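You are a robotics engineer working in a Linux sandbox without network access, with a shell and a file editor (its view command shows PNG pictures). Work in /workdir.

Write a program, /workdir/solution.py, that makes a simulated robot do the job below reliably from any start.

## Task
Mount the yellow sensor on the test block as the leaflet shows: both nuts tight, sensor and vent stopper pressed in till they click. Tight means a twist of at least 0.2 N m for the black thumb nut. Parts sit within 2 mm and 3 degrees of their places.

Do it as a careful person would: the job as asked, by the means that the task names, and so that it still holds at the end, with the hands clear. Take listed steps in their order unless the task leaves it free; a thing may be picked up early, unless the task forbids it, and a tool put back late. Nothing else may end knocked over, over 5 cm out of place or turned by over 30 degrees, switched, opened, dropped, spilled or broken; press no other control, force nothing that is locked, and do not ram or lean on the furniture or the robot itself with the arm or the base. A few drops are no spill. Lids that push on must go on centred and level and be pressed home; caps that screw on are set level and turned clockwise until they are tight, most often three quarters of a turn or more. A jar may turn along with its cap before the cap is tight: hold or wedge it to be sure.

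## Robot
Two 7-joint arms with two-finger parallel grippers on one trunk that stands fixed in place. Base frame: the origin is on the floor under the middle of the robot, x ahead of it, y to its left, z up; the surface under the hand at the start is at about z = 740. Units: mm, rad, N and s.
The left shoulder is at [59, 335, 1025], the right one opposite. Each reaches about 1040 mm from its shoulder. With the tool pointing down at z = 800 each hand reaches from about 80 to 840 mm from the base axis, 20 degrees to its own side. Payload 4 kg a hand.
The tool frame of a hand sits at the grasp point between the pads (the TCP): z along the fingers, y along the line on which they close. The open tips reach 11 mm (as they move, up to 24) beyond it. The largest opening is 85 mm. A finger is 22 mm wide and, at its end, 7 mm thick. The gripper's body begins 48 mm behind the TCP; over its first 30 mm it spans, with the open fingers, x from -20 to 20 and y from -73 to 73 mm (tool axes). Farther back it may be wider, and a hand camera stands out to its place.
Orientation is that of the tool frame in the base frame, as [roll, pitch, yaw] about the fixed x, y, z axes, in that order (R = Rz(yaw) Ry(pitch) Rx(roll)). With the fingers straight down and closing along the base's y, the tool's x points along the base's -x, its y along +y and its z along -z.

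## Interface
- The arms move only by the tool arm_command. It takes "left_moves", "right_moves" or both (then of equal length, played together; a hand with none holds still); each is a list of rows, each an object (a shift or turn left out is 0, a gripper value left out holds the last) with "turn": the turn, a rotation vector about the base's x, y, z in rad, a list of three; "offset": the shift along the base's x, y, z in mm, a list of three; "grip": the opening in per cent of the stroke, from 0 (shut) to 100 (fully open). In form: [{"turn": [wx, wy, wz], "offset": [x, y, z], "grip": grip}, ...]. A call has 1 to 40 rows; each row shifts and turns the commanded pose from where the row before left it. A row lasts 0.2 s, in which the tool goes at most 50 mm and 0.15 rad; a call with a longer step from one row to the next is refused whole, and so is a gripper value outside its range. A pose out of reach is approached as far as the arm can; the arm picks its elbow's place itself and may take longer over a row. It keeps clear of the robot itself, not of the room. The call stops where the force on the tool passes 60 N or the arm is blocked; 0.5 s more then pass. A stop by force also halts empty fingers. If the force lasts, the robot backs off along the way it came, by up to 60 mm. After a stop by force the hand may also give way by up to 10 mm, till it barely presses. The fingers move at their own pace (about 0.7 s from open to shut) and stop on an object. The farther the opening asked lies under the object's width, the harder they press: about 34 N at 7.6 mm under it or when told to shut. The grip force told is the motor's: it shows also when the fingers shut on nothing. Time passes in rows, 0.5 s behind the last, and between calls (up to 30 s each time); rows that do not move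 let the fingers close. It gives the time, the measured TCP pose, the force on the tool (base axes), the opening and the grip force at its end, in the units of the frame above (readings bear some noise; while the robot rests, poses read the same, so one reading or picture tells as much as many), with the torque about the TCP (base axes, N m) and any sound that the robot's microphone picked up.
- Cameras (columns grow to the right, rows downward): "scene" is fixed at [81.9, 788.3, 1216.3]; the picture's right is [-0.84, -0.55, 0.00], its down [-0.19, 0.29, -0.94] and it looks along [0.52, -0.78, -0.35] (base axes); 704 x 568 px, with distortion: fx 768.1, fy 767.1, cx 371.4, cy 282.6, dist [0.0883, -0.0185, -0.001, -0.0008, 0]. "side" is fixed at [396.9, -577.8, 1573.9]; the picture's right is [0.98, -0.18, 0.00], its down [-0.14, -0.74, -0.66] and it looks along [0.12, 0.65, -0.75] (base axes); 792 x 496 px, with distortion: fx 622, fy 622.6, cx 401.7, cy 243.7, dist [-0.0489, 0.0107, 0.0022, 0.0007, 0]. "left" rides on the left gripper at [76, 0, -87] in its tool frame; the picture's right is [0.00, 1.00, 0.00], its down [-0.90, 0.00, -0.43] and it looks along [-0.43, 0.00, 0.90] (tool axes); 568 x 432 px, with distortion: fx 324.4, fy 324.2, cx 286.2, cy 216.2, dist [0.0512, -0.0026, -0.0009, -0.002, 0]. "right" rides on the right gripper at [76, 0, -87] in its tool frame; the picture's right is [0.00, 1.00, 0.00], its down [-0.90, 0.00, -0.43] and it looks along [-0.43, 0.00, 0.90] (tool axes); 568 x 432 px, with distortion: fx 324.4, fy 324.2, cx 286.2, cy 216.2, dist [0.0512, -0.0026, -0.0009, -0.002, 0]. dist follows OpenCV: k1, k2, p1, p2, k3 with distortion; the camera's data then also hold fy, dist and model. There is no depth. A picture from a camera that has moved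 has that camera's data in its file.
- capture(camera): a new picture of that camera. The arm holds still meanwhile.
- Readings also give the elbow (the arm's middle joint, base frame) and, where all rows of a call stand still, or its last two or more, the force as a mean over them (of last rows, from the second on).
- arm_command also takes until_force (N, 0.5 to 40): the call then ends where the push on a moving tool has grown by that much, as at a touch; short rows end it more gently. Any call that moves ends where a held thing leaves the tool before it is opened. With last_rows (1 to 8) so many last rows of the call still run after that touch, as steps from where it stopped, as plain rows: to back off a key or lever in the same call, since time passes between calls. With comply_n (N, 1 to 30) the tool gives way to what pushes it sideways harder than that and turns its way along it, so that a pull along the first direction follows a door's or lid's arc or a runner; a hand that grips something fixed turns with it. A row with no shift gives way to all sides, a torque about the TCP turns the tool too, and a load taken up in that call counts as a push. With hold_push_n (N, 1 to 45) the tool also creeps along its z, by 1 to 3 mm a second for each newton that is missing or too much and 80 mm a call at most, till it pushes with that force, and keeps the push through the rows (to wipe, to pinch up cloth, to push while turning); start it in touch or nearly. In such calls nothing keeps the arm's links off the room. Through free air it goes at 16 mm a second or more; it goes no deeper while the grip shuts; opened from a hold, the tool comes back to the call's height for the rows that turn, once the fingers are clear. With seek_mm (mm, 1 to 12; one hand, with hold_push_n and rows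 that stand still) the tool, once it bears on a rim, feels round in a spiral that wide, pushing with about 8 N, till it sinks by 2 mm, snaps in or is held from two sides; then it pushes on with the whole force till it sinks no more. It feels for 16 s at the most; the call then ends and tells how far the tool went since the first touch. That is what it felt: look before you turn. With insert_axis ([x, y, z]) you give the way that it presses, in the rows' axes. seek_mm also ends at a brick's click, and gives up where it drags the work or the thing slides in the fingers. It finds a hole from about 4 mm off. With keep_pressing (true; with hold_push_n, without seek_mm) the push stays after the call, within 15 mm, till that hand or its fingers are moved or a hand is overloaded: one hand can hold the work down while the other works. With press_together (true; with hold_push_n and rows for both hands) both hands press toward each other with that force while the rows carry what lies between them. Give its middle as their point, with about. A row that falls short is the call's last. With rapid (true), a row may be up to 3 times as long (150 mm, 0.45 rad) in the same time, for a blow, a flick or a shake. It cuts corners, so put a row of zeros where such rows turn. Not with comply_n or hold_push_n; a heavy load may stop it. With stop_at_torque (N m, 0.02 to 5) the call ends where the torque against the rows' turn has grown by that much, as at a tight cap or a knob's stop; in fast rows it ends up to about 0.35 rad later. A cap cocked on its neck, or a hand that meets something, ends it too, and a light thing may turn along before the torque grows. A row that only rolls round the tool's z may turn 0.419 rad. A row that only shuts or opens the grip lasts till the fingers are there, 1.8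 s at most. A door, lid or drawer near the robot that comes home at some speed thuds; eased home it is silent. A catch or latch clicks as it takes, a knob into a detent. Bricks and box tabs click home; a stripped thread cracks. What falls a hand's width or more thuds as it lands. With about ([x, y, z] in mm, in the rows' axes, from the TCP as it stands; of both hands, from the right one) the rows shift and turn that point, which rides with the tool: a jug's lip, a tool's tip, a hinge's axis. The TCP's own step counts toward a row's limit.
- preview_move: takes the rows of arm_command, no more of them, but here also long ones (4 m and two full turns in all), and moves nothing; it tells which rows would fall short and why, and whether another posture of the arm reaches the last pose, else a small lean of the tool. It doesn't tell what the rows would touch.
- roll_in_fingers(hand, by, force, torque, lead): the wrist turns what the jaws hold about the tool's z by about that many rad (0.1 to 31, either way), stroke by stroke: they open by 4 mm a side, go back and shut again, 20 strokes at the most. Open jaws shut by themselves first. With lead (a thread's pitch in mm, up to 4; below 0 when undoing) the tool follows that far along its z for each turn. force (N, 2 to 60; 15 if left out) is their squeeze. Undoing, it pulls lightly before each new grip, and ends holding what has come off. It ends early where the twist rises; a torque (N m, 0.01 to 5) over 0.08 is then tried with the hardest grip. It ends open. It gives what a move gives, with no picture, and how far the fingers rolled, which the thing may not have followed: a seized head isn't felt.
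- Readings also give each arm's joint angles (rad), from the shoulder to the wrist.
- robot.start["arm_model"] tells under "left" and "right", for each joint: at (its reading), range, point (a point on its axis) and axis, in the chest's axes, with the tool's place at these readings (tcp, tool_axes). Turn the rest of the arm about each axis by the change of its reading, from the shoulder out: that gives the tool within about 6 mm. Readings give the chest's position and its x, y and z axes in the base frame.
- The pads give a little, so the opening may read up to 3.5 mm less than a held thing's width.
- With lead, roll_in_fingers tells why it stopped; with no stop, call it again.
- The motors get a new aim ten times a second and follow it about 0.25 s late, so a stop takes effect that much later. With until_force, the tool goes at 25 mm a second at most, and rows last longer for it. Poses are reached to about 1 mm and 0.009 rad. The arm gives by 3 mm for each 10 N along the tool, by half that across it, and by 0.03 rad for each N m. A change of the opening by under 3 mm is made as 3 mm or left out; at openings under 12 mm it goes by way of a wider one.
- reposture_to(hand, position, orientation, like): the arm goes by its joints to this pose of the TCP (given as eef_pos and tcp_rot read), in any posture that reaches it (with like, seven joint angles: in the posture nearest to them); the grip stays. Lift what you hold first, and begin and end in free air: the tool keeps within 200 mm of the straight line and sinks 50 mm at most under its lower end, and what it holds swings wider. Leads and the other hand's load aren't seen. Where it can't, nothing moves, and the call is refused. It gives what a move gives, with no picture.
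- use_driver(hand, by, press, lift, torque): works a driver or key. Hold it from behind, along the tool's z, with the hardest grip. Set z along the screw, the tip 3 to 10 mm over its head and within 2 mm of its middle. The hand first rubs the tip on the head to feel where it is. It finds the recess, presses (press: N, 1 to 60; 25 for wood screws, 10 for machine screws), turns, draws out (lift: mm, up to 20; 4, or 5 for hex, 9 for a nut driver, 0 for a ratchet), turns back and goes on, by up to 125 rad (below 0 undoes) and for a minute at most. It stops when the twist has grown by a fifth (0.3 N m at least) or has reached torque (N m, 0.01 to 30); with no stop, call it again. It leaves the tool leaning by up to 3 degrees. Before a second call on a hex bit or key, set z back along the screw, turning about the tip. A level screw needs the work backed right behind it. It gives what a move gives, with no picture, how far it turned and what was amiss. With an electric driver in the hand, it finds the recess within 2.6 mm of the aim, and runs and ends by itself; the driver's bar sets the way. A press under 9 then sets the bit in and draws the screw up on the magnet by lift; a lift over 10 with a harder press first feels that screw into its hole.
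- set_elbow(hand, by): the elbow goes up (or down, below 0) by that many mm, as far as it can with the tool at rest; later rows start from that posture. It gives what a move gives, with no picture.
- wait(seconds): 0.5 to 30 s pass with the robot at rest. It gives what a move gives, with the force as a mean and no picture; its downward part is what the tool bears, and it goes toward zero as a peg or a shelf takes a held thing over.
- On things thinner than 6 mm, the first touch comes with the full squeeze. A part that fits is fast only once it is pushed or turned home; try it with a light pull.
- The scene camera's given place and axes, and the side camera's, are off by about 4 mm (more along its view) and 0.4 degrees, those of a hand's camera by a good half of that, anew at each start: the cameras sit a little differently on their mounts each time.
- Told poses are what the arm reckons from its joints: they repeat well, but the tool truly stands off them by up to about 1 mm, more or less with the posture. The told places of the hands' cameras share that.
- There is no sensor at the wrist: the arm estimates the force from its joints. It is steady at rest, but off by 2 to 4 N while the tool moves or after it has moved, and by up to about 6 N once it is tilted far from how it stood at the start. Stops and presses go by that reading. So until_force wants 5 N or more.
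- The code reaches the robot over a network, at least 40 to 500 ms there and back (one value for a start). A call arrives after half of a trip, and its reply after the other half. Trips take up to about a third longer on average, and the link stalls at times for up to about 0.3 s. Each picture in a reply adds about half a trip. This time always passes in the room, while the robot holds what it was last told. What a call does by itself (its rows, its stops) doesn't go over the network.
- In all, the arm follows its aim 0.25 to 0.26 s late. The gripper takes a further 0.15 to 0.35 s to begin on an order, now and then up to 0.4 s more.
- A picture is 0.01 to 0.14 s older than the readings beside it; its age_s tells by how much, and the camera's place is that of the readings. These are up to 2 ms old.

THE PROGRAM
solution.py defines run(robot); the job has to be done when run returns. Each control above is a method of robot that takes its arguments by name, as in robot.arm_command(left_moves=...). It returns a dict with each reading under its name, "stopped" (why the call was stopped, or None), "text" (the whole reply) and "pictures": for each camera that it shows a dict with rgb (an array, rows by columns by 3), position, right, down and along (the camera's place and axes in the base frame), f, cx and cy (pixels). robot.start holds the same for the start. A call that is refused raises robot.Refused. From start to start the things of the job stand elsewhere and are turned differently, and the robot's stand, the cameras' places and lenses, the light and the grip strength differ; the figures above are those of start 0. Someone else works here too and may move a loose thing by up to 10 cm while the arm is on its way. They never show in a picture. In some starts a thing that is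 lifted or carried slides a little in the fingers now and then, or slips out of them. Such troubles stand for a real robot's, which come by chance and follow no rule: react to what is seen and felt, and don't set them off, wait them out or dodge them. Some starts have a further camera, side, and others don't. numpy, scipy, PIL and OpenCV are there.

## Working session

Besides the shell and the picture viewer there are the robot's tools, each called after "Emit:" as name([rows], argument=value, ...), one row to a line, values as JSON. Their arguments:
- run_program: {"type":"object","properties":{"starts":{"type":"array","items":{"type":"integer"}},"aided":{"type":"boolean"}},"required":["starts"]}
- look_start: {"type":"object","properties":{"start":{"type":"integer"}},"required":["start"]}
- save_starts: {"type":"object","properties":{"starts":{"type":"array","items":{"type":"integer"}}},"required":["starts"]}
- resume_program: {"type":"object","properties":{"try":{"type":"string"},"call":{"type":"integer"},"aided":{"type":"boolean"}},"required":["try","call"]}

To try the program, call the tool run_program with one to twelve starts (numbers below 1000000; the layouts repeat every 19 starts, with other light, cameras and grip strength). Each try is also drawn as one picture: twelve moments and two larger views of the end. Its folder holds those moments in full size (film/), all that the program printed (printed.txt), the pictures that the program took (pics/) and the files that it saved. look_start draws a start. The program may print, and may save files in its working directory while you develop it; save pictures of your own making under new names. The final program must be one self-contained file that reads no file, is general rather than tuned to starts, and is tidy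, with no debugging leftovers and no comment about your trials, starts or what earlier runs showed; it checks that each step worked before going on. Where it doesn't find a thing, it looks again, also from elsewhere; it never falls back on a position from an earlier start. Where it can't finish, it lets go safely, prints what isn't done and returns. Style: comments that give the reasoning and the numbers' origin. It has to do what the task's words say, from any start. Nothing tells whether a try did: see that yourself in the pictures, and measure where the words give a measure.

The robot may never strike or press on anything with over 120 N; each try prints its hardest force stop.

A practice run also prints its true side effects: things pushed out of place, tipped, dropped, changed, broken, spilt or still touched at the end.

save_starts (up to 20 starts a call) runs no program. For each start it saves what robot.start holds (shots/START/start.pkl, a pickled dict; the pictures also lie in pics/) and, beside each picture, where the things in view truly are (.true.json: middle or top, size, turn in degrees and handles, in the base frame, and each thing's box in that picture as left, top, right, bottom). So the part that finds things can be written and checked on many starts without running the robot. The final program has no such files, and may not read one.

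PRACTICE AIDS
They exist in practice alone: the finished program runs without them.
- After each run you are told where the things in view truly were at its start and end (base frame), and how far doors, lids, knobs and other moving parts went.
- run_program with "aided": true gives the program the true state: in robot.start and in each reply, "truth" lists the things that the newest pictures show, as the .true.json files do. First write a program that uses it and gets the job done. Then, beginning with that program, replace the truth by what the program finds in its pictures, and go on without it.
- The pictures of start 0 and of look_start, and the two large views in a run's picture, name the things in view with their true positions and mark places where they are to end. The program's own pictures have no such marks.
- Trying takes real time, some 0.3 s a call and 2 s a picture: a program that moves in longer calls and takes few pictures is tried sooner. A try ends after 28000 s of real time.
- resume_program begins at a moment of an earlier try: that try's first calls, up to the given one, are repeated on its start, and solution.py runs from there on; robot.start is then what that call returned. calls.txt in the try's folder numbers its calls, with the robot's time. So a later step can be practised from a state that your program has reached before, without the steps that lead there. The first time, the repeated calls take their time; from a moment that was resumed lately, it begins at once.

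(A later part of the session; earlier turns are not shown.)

```bash
cd /workdir && cat p1_model.py
```

```text
"""Mount the yellow sensor on the test block, in the order of the leaflet.

Centring ring, adapter flange, two claw clamps, two thumb nuts, sensor, vent stopper.
Everything is found in the hand cameras' pictures: colour proposes a thing, then the edges of
its model are fitted to the picture. Units are mm, rad and N; poses are 4 x 4 matrices.
"""
import collections
import contextlib
import functools
import itertools

import cv2
import numpy as np
from scipy.spatial.transform import Rotation

# ---------------------------------------------------------------------------- geometry

TABLE = 740.0                                   # from the robot's description
UP = np.array([0.0, 0.0, 1.0])
DOWN = np.diag([-1.0, 1.0, -1.0])               # tool axes with the fingers straight down
inv = np.linalg.inv
norm = np.linalg.norm


def turn(vector):
    return Rotation.from_rotvec(vector).as_matrix()


def turn_of(matrix):
    return Rotation.from_matrix(matrix[:3, :3]).as_rotvec()


def frame(axes=np.eye(3), at=(0, 0, 0)):
    pose = np.eye(4)
    pose[:3, :3], pose[:3, 3] = axes, at
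    return pose


def shifted(pose, by):
    return frame(pose[:3, :3], pose[:3, 3] + by)


def apply(pose, points):
    return np.asarray(points) @ pose[:3, :3].T + pose[:3, 3]


def unit(vectors):
    return vectors / np.maximum(norm(vectors, axis=-1, keepdims=True), 1e-9)


def angle_between(a, b):
    return float(np.arccos(np.clip(unit(a) @ unit(b), -1, 1)))


def wrap(angle):
    return (angle + np.pi) % (2 * np.pi) - np.pi


# A wire is a table of points with a tangent and a radius each. With radius 0 it is a sharp
# edge; otherwise it is the core of a round bar, whose outline depends on the point of view.

def arc(radius, z, centre=(0, 0), span=(0, 2 * np.pi), bar=0.0, count=40):
    a = span[0] + (span[1] - span[0]) * (np.arange(count) + 0.5) / count
    return np.c_[centre[0] + radius * np.cos(a), centre[1] + radius * np.sin(a), 0 * a + z,
                 -np.sin(a), np.cos(a), 0 * a, 0 * a + bar]


def line(a, b, count, bar=0.0):
    a, b = np.array(a, float), np.array(b, float)
    steps = (np.arange(count)[:, None] + 0.5) / count
    return np.c_[a + steps * (b - a), np.tile(unit(b - a), (count, 1)), np.full(count, bar)]


def rod(radius, z0, z1, count, centre=(0, 0)):
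    return np.vstack([line((*centre, z0), (*centre, z1), count, s * radius) for s in (1, -1)])


def rectangle(hx, hy, corner):
    """The straight parts of a rounded rectangle at z = 0, a point every 5 mm."""
    x, y = hx - corner, hy - corner
    return np.vstack([line((s * hx, -y, 0), (s * hx, y, 0), int(y / 2.5)) for s in (1, -1)]
                     + [line((-x, s * hy, 0), (x, s * hy, 0), int(x / 2.5)) for s in (1, -1)])


# A solid is a function that gives the distance of points from it (negative inside).

def outside(a, b):
    """The distance from the corner where a and b, the distances beyond two faces, are both 0."""
    return np.hypot(np.maximum(a, 0), np.maximum(b, 0)) + np.minimum(np.maximum(a, b), 0)


def cylinder(radius, z0, z1, centre=(0, 0)):
    return lambda p: outside(np.hypot(p[..., 0] - centre[0], p[..., 1] - centre[1]) - radius,
                             np.abs(p[..., 2] - (z0 + z1) / 2) - (z1 - z0) / 2)


def cuboid(low, high, corner=0.0):
    """A box whose upright edges are rounded by that radius."""
    def distance(points):
        x, y, z = np.moveaxis(np.abs(points - np.add(low, high) / 2) - np.subtract(high, low) / 2, -1, 0)
        return outside(outside(x + corner, y + corner) - corner, z)
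    return distance


def union(*solids):
    return lambda p: np.minimum.reduce([solid(p) for solid in solids])


def without(solid, hollow):
    return lambda p: np.maximum(solid(p), -hollow(p))


# ---------------------------------------------------------------------------- the things

Way = collections.namedtuple('Way', 'axes handlings')


class Shape:
    """A kind of thing. All sizes were measured by fitting these models to close pictures.

    wires, solid  its edges and its body, in its own frame
    colour        the colour class (see View.classify) of the patch by which it is spotted
    middle        the middle of that patch, which is also the pivot of its pose
    patch, halo   half sizes (or radii from..to) of the patch and of the bare table round it
    ways          how it can rest: its roll and pitch in degrees, and how often it then has to be
                  picked up and put down to get it the first way, in which the parts are laid out
    symmetric     turning it about its z changes nothing
    """

    def __init__(self, name, wires, solid, colour=None, middle=(0, 0, 0), patch=None, halo=None,
                 ways=((0, 0, 0),), symmetric=True):
        self.name, self.wires, self.solid = name, np.vstack(wires), solid
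        self.colour, self.middle, self.patch, self.halo = colour, np.array(middle, float), patch, halo
        self.ways = [Way(turn(np.radians([roll, pitch, 0])), handlings) for roll, pitch, handlings in ways]
        self.symmetric, self.lying = symmetric, ways[0][1] == 90

    def cloud(self):
        """Points just under its surface, 3 mm apart."""
        low, high = self.wires[:, :3].min(0) - 42, self.wires[:, :3].max(0) + 42
        grid = np.mgrid[low[0]:high[0]:3, low[1]:high[1]:3, low[2]:high[2]:3].reshape(3, -1).T
        return grid[np.abs(self.solid(grid) + 1.4) < 1.6]

    def depth(self, up):
        """How far it reaches under its origin when that direction of its own frame is up."""
        bars = np.abs(self.wires[:, 6]) * norm(np.cross(self.wires[:, 3:6], up), axis=1)
        return HEIGHTS.get(self) or (bars - self.wires[:, :3] @ up).max()

    def yaws(self, way, count):
        """So many yaws round the circle, or just one if they all look alike."""
        return np.arange(1 if self.symmetric and abs(way.axes[2, 2]) > 0.99 else count) * 2 * np.pi / count

    def resting(self, xy, yaw, level, way=None):
        """The thing at rest on that level, with its middle over xy."""
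        axes = turn(yaw * UP) @ (way or self.ways[0]).axes
        origin = xy[:2] - (axes @ self.middle)[:2]
        return Thing(self, frame(axes, [*origin, level + self.depth(axes[2])]))


class Thing:
    def __init__(self, shape, pose, support=1.0):
        self.shape, self.pose, self.support = shape, pose, support

    @property
    def middle(self):
        return apply(self.pose, self.shape.middle)

    @property
    def cloud(self):
        return apply(self.pose, self.shape.cloud)

    @property
    def up(self):
        """The direction, in its own frame, that points up."""
        return self.pose[2, :3]

    @property
    def bottom(self):
        return self.pose[2, 3] - self.shape.depth(self.up)

    @property
    def way(self):
        """The way of resting that it comes nearest to."""
        return max(self.shape.ways, key=lambda way: way.axes[2] @ self.up)

    def distance(self, points):
        return self.shape.solid(apply(inv(self.pose), points))

    def near(self, things, gap):
        """Those of the other things that come within about that gap of its middle."""
        return [thing for thing in things if thing is not self and thing.distance(self.middle) < gap]


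# The block's frame lies in the middle of its top face, with y from the vent to the port.
PORT, VENT, STUDS = (0, 15), (0, -77), ((0, 57), (0, -27))
BLOCK = Shape(
    'test block',
    [rectangle(42, 105, 7), arc(21, 0, PORT), arc(5.2, 0, VENT, count=20)]
    + [rod(3, 3, 26, 8, stud) for stud in STUDS]
    + [arc(3, 29.2, stud, count=10) for stud in STUDS],
    union(without(cuboid((-42, -105, -34), (42, 105, 0)),
                  union(cylinder(20.5, -6, 9, PORT), cylinder(4.5, -14, 9, VENT))),
          cuboid((-52, -130, -34), (52, 130, -26)),                                   # foot plate
          cuboid((42, -9, -34), (72, 9, -6)), cuboid((70, -17, -34), (82, 17, 0)),    # pipe, cap
          *[cylinder(3, 0, 29.2, stud) for stud in STUDS]),
    'grey', patch=(38, 100), halo=(75, 155), symmetric=False)
STAND = Shape(
    'sensor stand', [rectangle(25, 55, 1), arc(7, 0, (0, 28), count=20), arc(5, 0, (0, -32), count=16)],
    cuboid((-25, -55, -22), (25, 55, 0)),
    'grey', patch=(21, 51), halo=(40, 70), symmetric=False)
HEIGHTS = {BLOCK: 34.0, STAND: 22.0}            # their wires follow the top face only
# Ring, flange, clamp and nut have their origin at the foot, under the middle of their hole.
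RING = Shape(
    'centring ring',
    [arc(22.25, 5, bar=s * 2.85, count=60) for s in (1, -1)]
    + [arc(radius, z) for radius, z in ((17.35, 0), (17.35, 10), (19.9, 0.8), (19.9, 9.2))],
    union(lambda p: np.hypot(np.hypot(p[..., 0], p[..., 1]) - 22.25, p[..., 2] - 5) - 2.75,
          without(cylinder(19.4, 0.8, 9.2), cylinder(17.8, -9, 19))),
    'grey', (0, 0, 7), (18, 24), (29, 35))
FLANGE = Shape(
    'adapter flange',
    [arc(27.5, 6, count=70), arc(27.5, 0, count=50), arc(20.3, 0),
     arc(11.1, 30, count=30), arc(7.3, 30, count=20), rod(11.6, 13, 28, 6)],
    without(union(cylinder(27.4, 0, 6), cylinder(11.1, 5, 29.8)), cylinder(6.5, 12, 39)),
    'grey', (0, 0, 6), (13, 25), (33, 39),
    ((0, 0, 0), (0, 35, 0.5), (0, 124, 1), (0, 180, 2)))    # let go at 35 degrees, it rights itself
CLAMP = Shape(                                  # x points to its hollow end, which faces the flange
    'claw clamp',
    [wire for z in (0, 18.2) for wire in (line((-11, -10.5, z), (-11, 10.5, z), 12), arc(3.45, z, count=18))]
    + [arc(radius, z, (42.55, 0), (np.pi - half, np.pi + half), count=12)
       for radius, z, half in ((22, 18.2, 0.35), (22, 10.5, 0.35), (28.45, 0, 0.5))]
    + [wire for s in (1, -1) for wire in (
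        *[line((-6.5, s * 15, z), (18, s * 15, z), 12) for z in (0, 18.2)],
        *[arc(4.2, z, (-6.8, s * 10.8), (s * np.pi / 2, s * np.pi), count=3) for z in (0, 18.2)],
        *[arc(4.2, z, (18.7, s * 10.8), (0, s * 1.5), count=4) for z in (10.5, 18.2)],
        rod(4.2, 1, 17, 8, (-6.8, s * 10.8)), rod(4.2, 11.5, 17, 3, (18.7, s * 10.8)),
        line((18.3, s * 15, 1), (18.3, s * 15, 9.5), 5))],
    without(cuboid((-11, -15, 0), (22.9, 15, 18.2), 4.2),
            union(cylinder(22, -9, 29, (42.55, 0)), cylinder(28.45, -9, 10.5, (42.55, 0)))),
    'red', (5, 0, 12), (0, 12), (28, 34),
    ((0, 0, 0), (0, -90, 1), (0, 65, 1), (0, 180, 2), (90, 0, 2), (-90, 0, 2)), symmetric=False)
NUT = Shape(
    'thumb nut',
    [arc(12.6, 15.9), arc(3.3, 15.9, count=16), arc(12.6, 5.1, count=32), rod(13.1, 6, 15, 5),
     arc(6.9, 0, count=24), arc(3.7, 0, count=14), rod(6.9, 1, 4, 2)],
    union(cylinder(12.5, 5.3, 15.8), cylinder(6.8, 0, 6)),
    'grey', (0, 0, 12), (0, 10), (19, 25), ((0, 0, 0), (0, 42, 1), (0, 90, 1), (0, 180, 2)))
# Sensor and stopper have their origin at the shoulder; the stem points along -z.
SENSOR = Shape(
    'yellow sensor',
    [rod(16.05, 2, 53, 18), arc(15.9, 0), arc(16.2, 15.85), arc(16.2, 42.05), arc(15.2, 55.55),
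     rod(6, -12, -1, 6), arc(5, -16, count=14), rod(6.3, 57, 63, 3), arc(6.3, 63.8, count=14)],
    union(cylinder(15.9, 0, 54.6), cylinder(5, -16, 0), cylinder(6.3, 0, 63.7)),
    'yellow', (0, 0, 29), (0, 10), (26, 44), ((0, 90, 0),))
STOPPER = Shape(
    'vent stopper',
    [rod(9, 1, 13, 10), arc(9, 0, count=30), arc(8, 15.9, count=30), rod(3.95, -9, -1, 7),
     arc(3, -12.1, count=14)],
    union(cylinder(8.9, 0, 14.7), cylinder(3.2, -11.8, 0)),
    'green', (0, 0, 8), (0, 6), (17, 23), ((0, 90, 0), (0, 180, 1)))

# ---------------------------------------------------------------------------- the gripper

# The hand camera in the tool frame, as the pictures' own data give it.
CAMERA_MOUNT = frame([[0, -0.9028, -0.4301], [1, 0, 0], [0, -0.4301, 0.9028]], [75.7, 0, -87.7])
FULL_OPENING = 85.0


def tip_length(opening):
    """How far the tips reach beyond the TCP before they bear: 10.2 when open (their give of
    about 0.8 taken off), and more as they swing forward on their 57 mm links."""
    return 10.2 + np.sqrt(57.15 ** 2 - (opening / 2 - 5.2) ** 2) - 43.3


def finger_boxes(opening):
    """Pad, its backing and the links of both fingers, as (low, high) corners in the tool frame."""
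    y, tip = opening / 2, tip_length(opening)
    boxes = [((-11, y, tip - 38), (11, y + 7, tip)), ((-10, y + 7, tip - 44), (10, y + 14, tip - 6)),
             ((-16, y, tip - 60), (16, y + 34, tip - 41)), ((-20, y, tip - 90), (20, 75, tip - 55))]
    return boxes + [((x0, -y1, z0), (x1, -y0, z1)) for (x0, y0, z0), (x1, y1, z1) in boxes]


# Palm, camera, the box opposite to it, the wrist's own camera housing, and the wrist.
HAND_BOXES = [((-20, -40, -100), (20, 40, -47)), ((60, -16, -118), (100, 16, -81)),
              ((-56, -20, -122), (-30, 20, -82)), ((30, -50, -175), (82, 50, -135)),
              ((-42, -42, -310), (42, 42, -100))]


def box_points(low, high, spacing):
    """Points on the faces of a box."""
    axes = [np.linspace(a, b, int(np.ceil((b - a) / spacing)) + 1) for a, b in zip(low, high)]
    points = np.stack(np.meshgrid(*axes, indexing='ij'), -1).reshape(-1, 3)
    return points[(np.isclose(points, low) | np.isclose(points, high)).any(1)]


def finger_points(opening):
    return np.vstack([box_points(*box, 7 if k % 4 < 2 else 14)
                      for k, box in enumerate(finger_boxes(opening))])


HAND_POINTS = np.vstack([box_points(*box, 25) for box in HAND_BOXES])
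# The edges of the open pads in the hand's own picture (the mean over many camera mounts).
OPEN_PADS = Shape(
    'open pads',
    [line(a * np.array([1, s, 1]), b * np.array([1, s, 1]), count) for s in (1, -1) for a, b, count in (
        ((11, 44.5, 7), (11, 48, 7), 8), ((8, 42.35, 9.8), (-7, 42.35, 9.8), 10),
        ((-11, 42.65, 7), (-11, 42.65, -20), 12), ((11, 49.15, 5), (11, 49.2, -25), 12),
        ((11, 44.1, 5), (11, 44.1, -25), 12), ((11, 44.6, -27), (11, 48.3, -27), 8))],
    None)
```

```bash
cd /workdir && cat p2_vision.py
```

```text
# ---------------------------------------------------------------------------- pictures

def sample(image, pixels):
    pixels = pixels.astype(np.float32)
    return cv2.remap(image, pixels[..., 0], pixels[..., 1], cv2.INTER_LINEAR)


class View:
    """One picture of a hand camera. Its pose is steadier than the arm's readings (0.15 mm
    against 0.6 mm), so the tool's pose at that moment is taken from it, too."""

    def __init__(self, picture, opening, mount_error):
        self.lens = [picture[key] for key in ('f', 'fy', 'cx', 'cy', 'dist')]
        axes = np.array([picture['right'], picture['down'], picture['along']]).T
        self.told = frame(turn(turn_of(axes)), picture['position'])
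        self.tool = self.told @ inv(CAMERA_MOUNT)
        self.camera = self.told @ mount_error
        self.rgb = picture['rgb'].astype(np.float32)
        smooth = cv2.GaussianBlur(self.rgb, (0, 0), 0.7)
        self.slope = [cv2.Sobel(smooth, -1, dx, 1 - dx, scale=1 / 8) for dx in (1, 0)]
        self.clear = np.zeros(self.rgb.shape[:2], np.uint8)      # where no finger is in the way
        self.clear[4:-4, 4:-4] = 1
        for box in finger_boxes(opening):
            pixels = self.project(apply(self.tool, box_points(*box, 100)))
            hull = cv2.convexHull(np.clip(pixels, -2000, 2000).astype(np.int32))
            cv2.fillConvexPoly(self.clear, hull, 0)
        self.clear = cv2.erode(self.clear, np.ones((7, 7), np.uint8))
        self.colours = self.classify()

    def project(self, points, camera=None):
        fx, fy, cx, cy, (k1, k2, p1, p2, _) = self.lens
        local = apply(inv(self.camera if camera is None else camera), points)
        depth = np.maximum(local[..., 2], 1)
        x, y = local[..., 0] / depth, local[..., 1] / depth
        r2 = np.minimum(x * x + y * y, 2)       # the lens model holds only inside the picture
        gain = 1 + k1 * r2 + k2 * r2 * r2
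        xy, xx, yy = np.clip(x * y, -2, 2), np.minimum(x * x, 2), np.minimum(y * y, 2)
        return np.stack([fx * (x * gain + 2 * p1 * xy + p2 * (r2 + 2 * xx)) + cx,
                         fy * (y * gain + p1 * (r2 + 2 * yy) + 2 * p2 * xy) + cy], -1)

    def classify(self):
        """Colour classes from ratios of the channels, which shade and exposure leave alone.

        Greenness is about 0 on grey things, 0.06 to 0.25 on the table and over 0.33 on the
        stopper; warmth (red over blue, less the camera's cast) is over 1 on red and yellow.
        """
        log = np.log(cv2.GaussianBlur(self.rgb, (0, 0), 1.0) + 4)
        green = log[..., 1] - (log[..., 0] + log[..., 2]) / 2
        warm = log[..., 0] - log[..., 2]
        table = (green > 0.06) & (green < 0.3) & (np.abs(warm) < 0.5)
        if table.any():
            warm = warm - np.median(warm[table])
        return {'table': table, 'grey': (green <= 0.06) & (warm < 0.6),
                'red': (warm > 0.6) & (green < 0), 'yellow': (warm > 0.6) & (green > 0.1),
                'green': (green >= 0.3) & (warm < 0.4)}

    def shows(self, points):
        return sample(self.clear, self.project(points).reshape(1, -1, 2))[0] > 0

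    def cover(self, things):
        """The pixels that these things take up."""
        covered = np.zeros(self.clear.shape, np.uint8)
        for thing in things:
            columns, rows = np.round(self.project(thing.cloud)).astype(int).T
            inside = (columns >= 0) & (columns < covered.shape[1]) & (rows >= 0) & (rows < covered.shape[0])
            dots = np.zeros_like(covered)
            dots[rows[inside], columns[inside]] = 1
            size = 2 * int(3 * self.lens[0] / norm(thing.middle - self.camera[:3, 3]) + 1) + 1
            covered |= cv2.dilate(dots, np.ones((size, size), np.uint8))
        return covered > 0

    def outline(self, wires, pose, camera=None):
        """The places and tangents, in the base frame, of the edges that these wires show."""
        points, tangents = apply(pose, wires[:, :3]), wires[:, 3:6] @ pose[:3, :3].T
        eye = (self.camera if camera is None else camera)[:3, 3]
        return points + wires[:, 6:] * unit(np.cross(tangents, eye - points)), tangents

    def visible_wires(self, thing, others=()):
        """The thing's wires that neither it, the other things nor the fingers hide."""
        wires = thing.shape.wires
        if thing.shape.solid is None:
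            return wires
        points, _ = self.outline(wires, thing.pose)
        steps = np.r_[np.arange(1, 15, 1.0), np.arange(15, 90, 2.5)][:, None]
        rays = points[:, None] + unit(self.camera[:3, 3] - points)[:, None] * steps
        seen = self.shows(points) & (thing.distance(rays).min(1) > -0.25)
        for other in others:
            seen &= other.distance(rays).min(1) > 1
        return wires[seen]

    def normals(self, wires, pose):
        points, tangents = self.outline(wires, pose)
        pixels = self.project(points)
        along = unit(self.project(points + 0.1 * tangents) - pixels)
        return pixels, along, along[:, ::-1] * [-1, 1]

    def edges(self):
        """For 8 directions, how much like an edge (0 to 255) it looks within a pixel of each place."""
        slopes = [norm(self.slope[0] * np.float32(np.cos(a)) + self.slope[1] * np.float32(np.sin(a)), axis=2)
                  for a in np.arange(8) * np.pi / 8]
        return np.array([cv2.dilate((255 * slope / (slope + 8)).astype(np.uint8), None) for slope in slopes])

    def evidence(self, thing, spans, shares, others):
        """What `edges` says of each visible wire point (rows), shifted by shares of spans (columns)."""
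        wires = self.visible_wires(thing, others)
        points, _ = self.outline(wires, thing.pose)
        pixels, _, normal = self.normals(wires, thing.pose)
        rates = np.stack([self.project(points + span / 2) - self.project(points - span / 2) for span in spans], -1)
        places = ((pixels[..., None] + 0.5).astype(np.float32) + rates.astype(np.float32) @ shares.T).astype(np.int32)
        direction = np.round(np.arctan2(normal[:, 1:], normal[:, :1]) * 8 / np.pi).astype(np.int32) % 8
        _, height, width = self.edges.shape
        return self.edges.take((direction * height + places[:, 1].clip(0, height - 1)) * width
                               + places[:, 0].clip(0, width - 1))

    def find_edges(self, wires, pose, reach):
        """For each wire point the nearest strong edge across it: place, normal and weight."""
        pixels, along, normal = self.normals(wires, pose)
        offsets = np.arange(-reach, reach + 0.01, 0.25)
        across = pixels[:, None] + normal[:, None] * offsets[:, None]
        slope = sum(sample(self.slope[axis], across + k * along[:, None]) * normal[:, None, axis:axis + 1]
                    for axis in (0, 1) for k in (-1, 0, 1))
        slope = cv2.GaussianBlur(norm(slope, axis=2) / 5.2, (7, 1), 1.5)
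        peaks = np.zeros(slope.shape)
        peaks[:, 1:-1] = (slope[:, 1:-1] >= slope[:, :-2]) & (slope[:, 1:-1] > slope[:, 2:])
        merit = peaks * slope * np.exp(-0.5 * (offsets / (0.6 * reach)) ** 2)
        best = np.clip(merit.argmax(1), 1, len(offsets) - 2)
        a, b, c = (slope[np.arange(len(best)), best + k] for k in (-1, 0, 1))
        offset = offsets[best] + 0.25 * np.clip(0.5 * (a - c) / np.minimum(a - 2 * b + c, -1e-6), -1, 1)
        strength = b * (merit.max(1) > 0)       # grain alone gives about 0.5
        return pixels + normal * offset[:, None], normal, strength ** 2 / (strength ** 2 + 2.0 ** 2)


# ---------------------------------------------------------------------------- fitting

def solve(scene, spread, reaches):
    """Fit unknowns so that model edges fall on picture edges (robust Gauss-Newton).

    scene(x) lists (view, camera pose, thing, things that may hide it); spread is how far each
    unknown may be from 0; reaches are the search widths of the rounds, in pixels.
    Returns x and the support: the share of the visible edges that the pictures confirm.
    """
    spread = np.array(spread, float)
    z = np.zeros(len(spread))
    for reach in reaches:
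        found = []
        for k, (view, camera, thing, others) in enumerate(scene(z * spread)):
            view.camera = camera
            wires = view.visible_wires(thing, others)
            if len(wires) >= 8:
                found.append((k, wires, *view.find_edges(wires, thing.pose, reach)))
        if not found:
            return z * spread, 0.0

        def misses(trial):
            rows, gaps = scene(trial * spread), []
            for k, wires, pixels, normal, _ in found:
                view, camera, thing, _ = rows[k]
                points, _ = view.outline(wires, thing.pose, camera)
                gaps.append(((view.project(points, camera) - pixels) * normal).sum(1))
            return np.concatenate(gaps)

        trust = np.concatenate([row[4] for row in found])
        miss = misses(z)
        slopes = np.array([(misses(z + 1e-3 * e) - miss) / 1e-3 for e in np.eye(len(z))]).T
        step = np.zeros(len(z))
        for _ in range(8):
            weight = trust / (1 + ((miss + slopes @ step) / max(0.5, reach / 5)) ** 2)
            step = -np.linalg.solve(slopes.T @ (slopes * weight[:, None]) + np.eye(len(z)),
                                    slopes.T @ (weight * miss) + z)
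        z = z + step
    return z * spread, float(np.mean(trust * np.exp(-0.5 * (misses(z) / 0.8) ** 2)))


def nudged(thing, x, axes=np.eye(3)):
    """The thing shifted by x[:3] and turned about its middle by x[3:], along the given axes."""
    rotation = turn(axes @ x[3:6]) @ thing.pose[:3, :3]
    return Thing(thing.shape, frame(rotation, thing.middle + axes @ x[:3] - rotation @ thing.shape.middle))


def fit(views, thing, spread, axes=np.eye(3), others=(), reaches=(4, 3, 2, 2)):
    x, support = solve(lambda x: [(view, view.camera, nudged(thing, x, axes), others) for view in views],
                       spread, reaches)
    return Thing(thing.shape, nudged(thing, x, axes).pose, support)


def best_of(things):
    return max(things, key=lambda thing: thing.support)


def sweep(views, guesses, spans, others=()):
    """Slide each guess to and fro by the spans (vectors), in steps of two pixels, to where it
    matches best. Returns them with the best first."""
    middle = guesses[0].middle
    moves = [max(norm(view.project(middle + span) - view.project(middle)) for view in views) for span in spans]
    shares = np.array(list(itertools.product(*[np.linspace(-1, 1, 2 * int(min(move, 40) / 2) + 3) for move in moves])),
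                      np.float32)
    ranked = []
    for guess in guesses:
        evidence = np.vstack([view.evidence(guess, spans, shares, others) for view in views])
        merit = evidence.sum(0) / (255 * (len(evidence) + 10))  # a few points alone prove little
        ranked.append(Thing(guess.shape, shifted(guess.pose, shares[merit.argmax()] @ spans), merit.max()))
    return sorted(ranked, key=lambda thing: -thing.support)


# ---------------------------------------------------------------------------- finding things

# The stretch of bench that the arms can work on, as a map with 2 mm cells.
CELL = 2.0
MAP = np.stack(np.meshgrid(np.arange(260, 1040, CELL), np.arange(-620, 620, CELL), indexing='ij'), -1)
# True things get a support of 0.6 to 0.95; a model laid on something else stays under 0.5.
SURE = 0.55


def map_at(height):
    return np.dstack([MAP, np.broadcast_to(height, MAP.shape[:2])])


def from_above(view, masks, height):
    """Masks of the picture drawn onto the map at that height (one for all cells, or one for each)."""
    pixels = view.project(map_at(height))
    return [sample(mask.astype(np.float32), pixels) for mask in masks]


def stencils(shape, yaw):
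    """Weights that average over the shape's patch and over its halo."""
    half = int((np.hypot(*shape.halo) if shape in HEIGHTS else shape.halo[1]) / CELL)
    x, y = np.mgrid[-half:half + 1, -half:half + 1] * CELL
    if shape in HEIGHTS:
        u, v = np.abs(x * np.cos(yaw) + y * np.sin(yaw)), np.abs(y * np.cos(yaw) - x * np.sin(yaw))
        masks = [(u < shape.patch[0]) & (v < shape.patch[1]),
                 np.abs(np.maximum(u - shape.halo[0], v - shape.halo[1]) + 4) < 4]
    else:
        masks = [(np.hypot(x, y) >= low) & (np.hypot(x, y) <= high) for low, high in (shape.patch, shape.halo)]
    return [(mask / mask.sum()).astype(np.float32) for mask in masks]


def spot(view, shape, table, known):
    """Places (x, y, yaw) where the shape's colour lies with bare table round it, best first."""
    open_to_view = (view.clear > 0) & ~view.cover(known)
    colour, bare, shown = from_above(
        view, (view.colours[shape.colour] & open_to_view, view.colours['table'] & open_to_view, open_to_view),
        shape.resting(np.zeros(2), 0, table).middle[2])
    yaws = np.arange(0, np.pi, np.pi / 16) if shape in HEIGHTS else [0.0]
    merits = []
    for yaw in yaws:
        patch, halo = stencils(shape, yaw)
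        filled, patch_shown, free, halo_shown = (
            cv2.filter2D(image, -1, kernel, borderType=cv2.BORDER_CONSTANT)
            for image, kernel in ((colour, patch), (shown, patch), (bare, halo), (shown, halo)))
        filled, free = filled / np.maximum(patch_shown, 0.8), free / np.maximum(halo_shown, 0.45)
        merits.append(np.where((filled > 0.55) & (free > 0.55), filled + free, 0))
    merit, places = np.max(merits, 0), []
    while merit.max() > 0 and len(places) < (2 if shape in HEIGHTS else 5):
        cell = np.unravel_index(merit.argmax(), merit.shape)
        gap = norm(MAP - MAP[cell], axis=-1)
        places.append((*MAP[(merit > merit[cell] - 0.02) & (gap < 15)].mean(0),
                       yaws[np.argmax([m[cell] for m in merits])]))
        merit[gap < max(shape.patch[1], 22)] = 0
    return places


def settle(view, guesses, span, others):
    """The best fit near any of the guesses, which keep their height and tilt. Most things look
    much the same end for end, so the best one is tried that way round, too."""
    def refined(guesses, span):
        return [fit([view], guess, [5, 5, 0.1, 0.001, 0.001, 0.2], others=others)
                for guess in sweep([view], guesses, span * np.eye(3)[:2])[:3]]

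    best = best_of(refined(guesses, span))
    if best.support > 0.3 and len(best.shape.yaws(best.way, 2)) > 1:
        best = best_of([best] + refined([nudged(best, np.r_[0, 0, 0, np.pi * UP])], 3))
    return best


def detect(view, shape, table, known):
    """All things of that shape that are laid out on the table in this picture, apart from known ones."""
    found = []
    for *place, yaw in spot(view, shape, table, known):
        yaws = yaw + np.radians(np.arange(-9, 10, 3)) if shape in HEIGHTS else shape.yaws(shape.ways[0], 36)
        guesses = [shape.resting(np.array(place), a, table) for a in yaws]
        if shape is BLOCK:                      # its foot plate is grey, too, and longer
            guesses = [Thing(shape, guess.pose @ frame(turn(end * UP), (0, along, 0)))
                       for guess in guesses for along in (0, 28, -28) for end in (0, np.pi)]
        if guesses[0].near(known + found, 6):
            continue
        best = settle(view, guesses, 14 if shape in HEIGHTS else 7, guesses[0].near(known + found, 60))
        if best.support > SURE and not best.near(known + found, 6):
            found.append(best)
    return found


def steadied(thing):
    """The thing set exactly in its way of resting, if it is within 6 degrees of that.
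    A round one is first spun about its axis till its y is level, as in all its ways."""
    if thing.shape.symmetric:
        thing = nudged(thing, [0, 0, 0, 0, 0, np.arctan2(-thing.up[1], -thing.up[0])], thing.pose[:3, :3])
    upward = thing.pose[:3, :3] @ thing.way.axes[2]
    return nudged(thing, np.r_[0, 0, 0, np.cross(upward, UP)]) if angle_between(upward, UP) < 0.1 else thing


def recognise(views, shape, point, table, things):
    """A thing that lies anyhow within 15 mm of the point, from two close pictures, or None.

    It may rest in one of its ways or lean on something. The best guesses near each way are
    improved by trial, lest a look-alike (the thing upside down, say) crowd out the true pose.
    """
    chance = np.random.default_rng(0)
    turns = [turn(yaw * UP) @ way.axes for way in shape.ways for yaw in shape.yaws(way, 24)]
    turns += list(Rotation.from_quat(chance.normal(size=(80 if shape.symmetric else 240, 4))).as_matrix())
    ranked = sweep(views, [steadied(Thing(shape, frame(axes, point - axes @ shape.middle))) for axes in turns],
                   15 * np.eye(3))

    def refined(guesses):
        return [fit(views, guess, [2, 2, 2, 0.1, 0.1, 0.1], others=things) for guess in guesses]

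    fits = []
    for way in shape.ways:
        pool = [guess for guess in ranked if guess.way is way][:4]
        for scatter in (0.25, 0.15, 0.08):
            turned = [nudged(guess, np.r_[0, 0, 0, chance.normal(0, scatter, 3)]) for guess in pool for _ in range(6)]
            pool = sweep(views, pool + turned, 4 * np.eye(3), things)[:4]
        best = best_of(refined(pool + [guess for guess in ranked if guess.up @ way.axes[2] > 0.999][:2]))
        fits += [best] + refined([nudged(best, [0, 0, z, 0, 0, 0]) for z in (-4, -2, 2, 4)])
    fits = [thing for thing in fits if thing.support > 0.5 and thing.bottom > table - 2.5
            and all(np.mean(other.distance(thing.cloud) < -1) < 0.03 for other in things)]
    if not fits:
        return None
    # The pose that explains the most edges wins; a wrong one gets a support of about 0.4 for nothing.
    best = max(fits, key=lambda thing: (thing.support - 0.4) * sum(len(view.visible_wires(thing, things)) for view in views))
    return Thing(shape, steadied(best).pose, best.support)


def changes(view, before, shape, block, known):
    """Points at which the shape's colour has turned up, other than on known things, since an
    earlier picture from the same pose. The arm repeats a pose to within two pixels."""
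    new, old = (np.log(cv2.GaussianBlur(picture.rgb, (0, 0), 1.0) + 4) for picture in (view, before))
    new -= np.median(new - old)
    near = np.ones((5, 5), np.uint8)
    differs = np.maximum(new - cv2.dilate(old, near), cv2.erode(old, near) - new).max(2) > 0.15
    alike = [thing for thing in known if thing.shape is shape or (shape.colour == 'grey' and thing.shape is not CLAMP)]
    fresh = (differs | before.colours['table']) & view.colours[shape.colour] & (view.clear > 0) & ~view.cover(alike)
    # A part's middle is about 10 over the table; on the block it may also lie on other parts.
    heights = np.where(block.distance(map_at(block.middle[2] - 16)) < 0, block.middle[2] + 16, block.bottom + 10)
    patches = cv2.morphologyEx((from_above(view, [fresh], heights)[0] > 0.5).astype(np.uint8),
                               cv2.MORPH_CLOSE, np.ones((3, 3), np.uint8))
    count, labels = cv2.connectedComponents(patches)
    # The smallest part, the stopper, shows about 200 mm2 of its colour.
    return [map_at(heights)[labels == k].mean(0) for k in range(1, count) if (labels == k).sum() * CELL ** 2 > 80]
```

```bash
cd /workdir && cat p3_hand.py
```

```text
# ---------------------------------------------------------------------------- the arms

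def tool_pose(at, yaw, lean=(0, 0, 0)):
    """The fingers turned from DOWN by yaw, then leant by a level rotation vector."""
    return frame(turn(lean) @ turn(yaw * UP) @ DOWN, at)


def yaw_and_lean(pose):
    lean = unit(np.cross(-UP, pose[:3, 2])) * angle_between(-UP, pose[:3, 2])
    upright = turn(-lean) @ pose[:3, :3] @ DOWN.T
    return np.arctan2(upright[1, 0], upright[0, 0]), lean


def percent(opening):
    return float(np.clip(100 * opening / FULL_OPENING, 0, 100))


class Dropped(Exception):
    """The held thing has slipped out of the fingers."""


class Hand:
    """One arm with its gripper and camera."""

    def __init__(self, robot, side):
        self.robot, self.side = robot, side
        self.sign = 1 if side == 'left' else -1
        model = robot.start['arm_model'][side]
        shoulder, elbow, wrist = np.array(model['point'])[[1, 3, 5]]
        self.shoulder = shoulder + robot.start['chest position']
        self.links = norm(elbow - shoulder), norm(wrist - elbow), norm(model['tcp'] - wrist)
        self.roll_sign = -np.sign(np.array(model['tool_axes'])[2] @ model['axis'][6])
        self.mount_error = np.eye(4)            # of its camera, until calibrated
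        self.bias = np.zeros(3)                 # of its readings against the poses of its pictures
        self.block = None                       # the block as this arm's pictures place it
        self.held = None                        # a Thing with its pose in the tool frame
        self.heard_click = False
        self.note(robot.start)

    def note(self, reply, aim=None):
        """Take in the readings. Rows add to the commanded pose, from which the arm stands off
        by up to 0.7 mm, anew after each move; so the commanded pose is tracked, not the arm's."""
        self.pose = frame(Rotation.from_euler('xyz', reply[self.side + '_tcp_rot']).as_matrix(),
                          reply[self.side + '_eef_pos'] - self.bias)
        self.opening = reply[self.side + '_width']
        self.squeeze = reply[self.side + '_grasp_force']
        self.force = np.array(reply[self.side + '_contact_force'])
        self.joints = reply[self.side + '_joint angles']
        self.heard_click |= 'snap' in str(reply.get('heard'))
        self.aim = self.pose
        if aim is not None:
            miss, twist = (self.pose - aim)[:3, 3], turn_of(self.pose @ inv(aim))
            if norm(miss) < 2.5 and norm(twist) < 0.02:
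                self.aim = frame(turn(0.25 * twist) @ aim[:3, :3], aim[:3, 3] + 0.25 * miss)
        return reply

    def posture(self, pose):
        """For the elbow up: how far the wrist is from the shoulder, its bend and its roll."""
        upper, fore, hand = self.links
        span = pose[:3, 3] - hand * pose[:3, 2] - self.shoulder
        stretch, way = norm(span), unit(span)
        along = (upper ** 2 - fore ** 2 + stretch ** 2) / (2 * stretch)
        elbow = along * way + np.sqrt(max(upper ** 2 - along ** 2, 0)) * unit(UP - way * way[2])
        x, y, z = unit(span - elbow) @ pose[:3, :3]
        return stretch, np.arccos(z), self.roll_sign * np.arctan2(y, x)

    def strain(self, pose):
        """0 for an easy pose, 1 and more for one that is out of reach or near a singular one."""
        stretch, bend, _ = self.posture(pose)
        straight = sum(self.links[:2])
        return max((stretch - straight + 50) / 41, (430 - stretch) / 80, (0.6 - bend) / 0.3, (bend - 1.7) / 0.25, 0)

    def path(self, start, goal, step, roll):
        """Poses from start to goal, at most step mm apart. The hand turns the way round that
        keeps the last joint, now at roll, between its stops. Returns the joint's new angle, too."""
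        (yaw0, lean0), (yaw1, lean1) = yaw_and_lean(start), yaw_and_lean(goal)
        ways = []
        for spin in wrap(yaw1 - yaw0) + np.array([0, 2 * np.pi, -2 * np.pi]):
            count = int(max(norm((goal - start)[:3, 3]) / step, (abs(spin) + norm(lean1 - lean0)) / 0.14)) + 1
            poses = [tool_pose((start + share * (goal - start))[:3, 3], yaw0 + share * spin, lean0 + share * (lean1 - lean0))
                     for share in np.linspace(0, 1, count + 1)]
            rolls = np.unwrap([roll] + [self.posture(pose)[2] for pose in poses])
            ways.append((abs(rolls[-1]) + 0.08 * abs(spin), poses[1:], rolls[-1]))
        return min(ways, key=lambda way: way[0])[1:]

    def rows(self, poses):
        return [{'offset': (b - a)[:3, 3].tolist(), 'turn': turn_of(b @ inv(a)).tolist()}
                for a, b in zip([self.aim] + poses, poses)]

    def command(self, rows, aim=None, **options):
        reply = self.note(self.robot.arm_command(**{self.side + '_moves': rows}, **options), aim)
        # Holding, the fingers press with 16 N or more; they tell 0 once the thing is gone.
        if self.held and ('left the tool' in (reply['stopped'] or '') or self.squeeze < 6):
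            raise Dropped
        return reply

    def move(self, *goals, step=35, grip=None, **options):
        """Straight to each goal in turn. Tells whether it got to the last one."""
        poses, roll = [], self.joints[6]
        for start, goal in zip((self.aim,) + goals, goals):
            leg, roll = self.path(start, goal, step, roll)
            poses += leg
        for first in range(0, len(poses), 40):
            some = poses[first:first + 40]
            rows = self.rows(some)
            if grip is not None:
                rows[0]['grip'] = percent(grip)
            if self.command(rows, some[-1], **options)['stopped']:
                self.aim = self.pose
                return False
        if 2.5 < norm((self.pose - goals[-1])[:3, 3]) < 10:     # after a long way it may need to settle
            self.command([{}])
            self.command(self.rows([goals[-1]]), goals[-1], **options)
        return norm((self.pose - goals[-1])[:3, 3]) < 3 and norm(turn_of(self.pose @ inv(goals[-1]))) < 0.03

    def lower(self, goal, step=2):
        """Straight down to the goal or to the first touch: 8 N is twice the error of the force
        reading, and less than a push fit needs. Tells by how much it is over the goal."""
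        if not self.move(goal, step=step, until_force=8):
            self.aim = shifted(goal, (self.pose - goal)[2, 3] * UP)     # the commanded pose stays on its line
        return (self.pose - goal)[2, 3]

    def rise(self, height, step=10):
        self.move(shifted(self.aim, height * UP), step=step)

    def reposture(self, goal):
        """By the joints to the goal, into the posture that this program reckons with: shoulder
        forward, elbow up. From other postures, straight moves run into the joints' stops."""
        try:
            self.note(self.robot.reposture_to(
                hand=self.side, position=goal[:3, 3].tolist(),
                orientation=Rotation.from_matrix(goal[:3, :3]).as_euler('xyz').tolist(),
                like=[0, 0.3, 0, 1.5, 0, 1.3, float(self.posture(goal)[2])]), goal)
        except self.robot.Refused:
            self.move(goal)

    def grip(self, opening):
        return self.command([{'grip': percent(opening)}], self.aim)

    def look(self):
        """A new picture. The readings stand off its pose by up to 1 mm, much the same from one
        picture to the next; that is taken off them from now on."""
        view = View(self.robot.capture(camera=self.side)['pictures'][self.side], self.opening, self.mount_error)
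        change = 0.7 * np.clip((self.pose - view.tool)[:3, 3], -1.5, 1.5)
        self.bias, self.pose, self.aim = self.bias + change, shifted(self.pose, -change), shifted(self.aim, -change)
        return view
```

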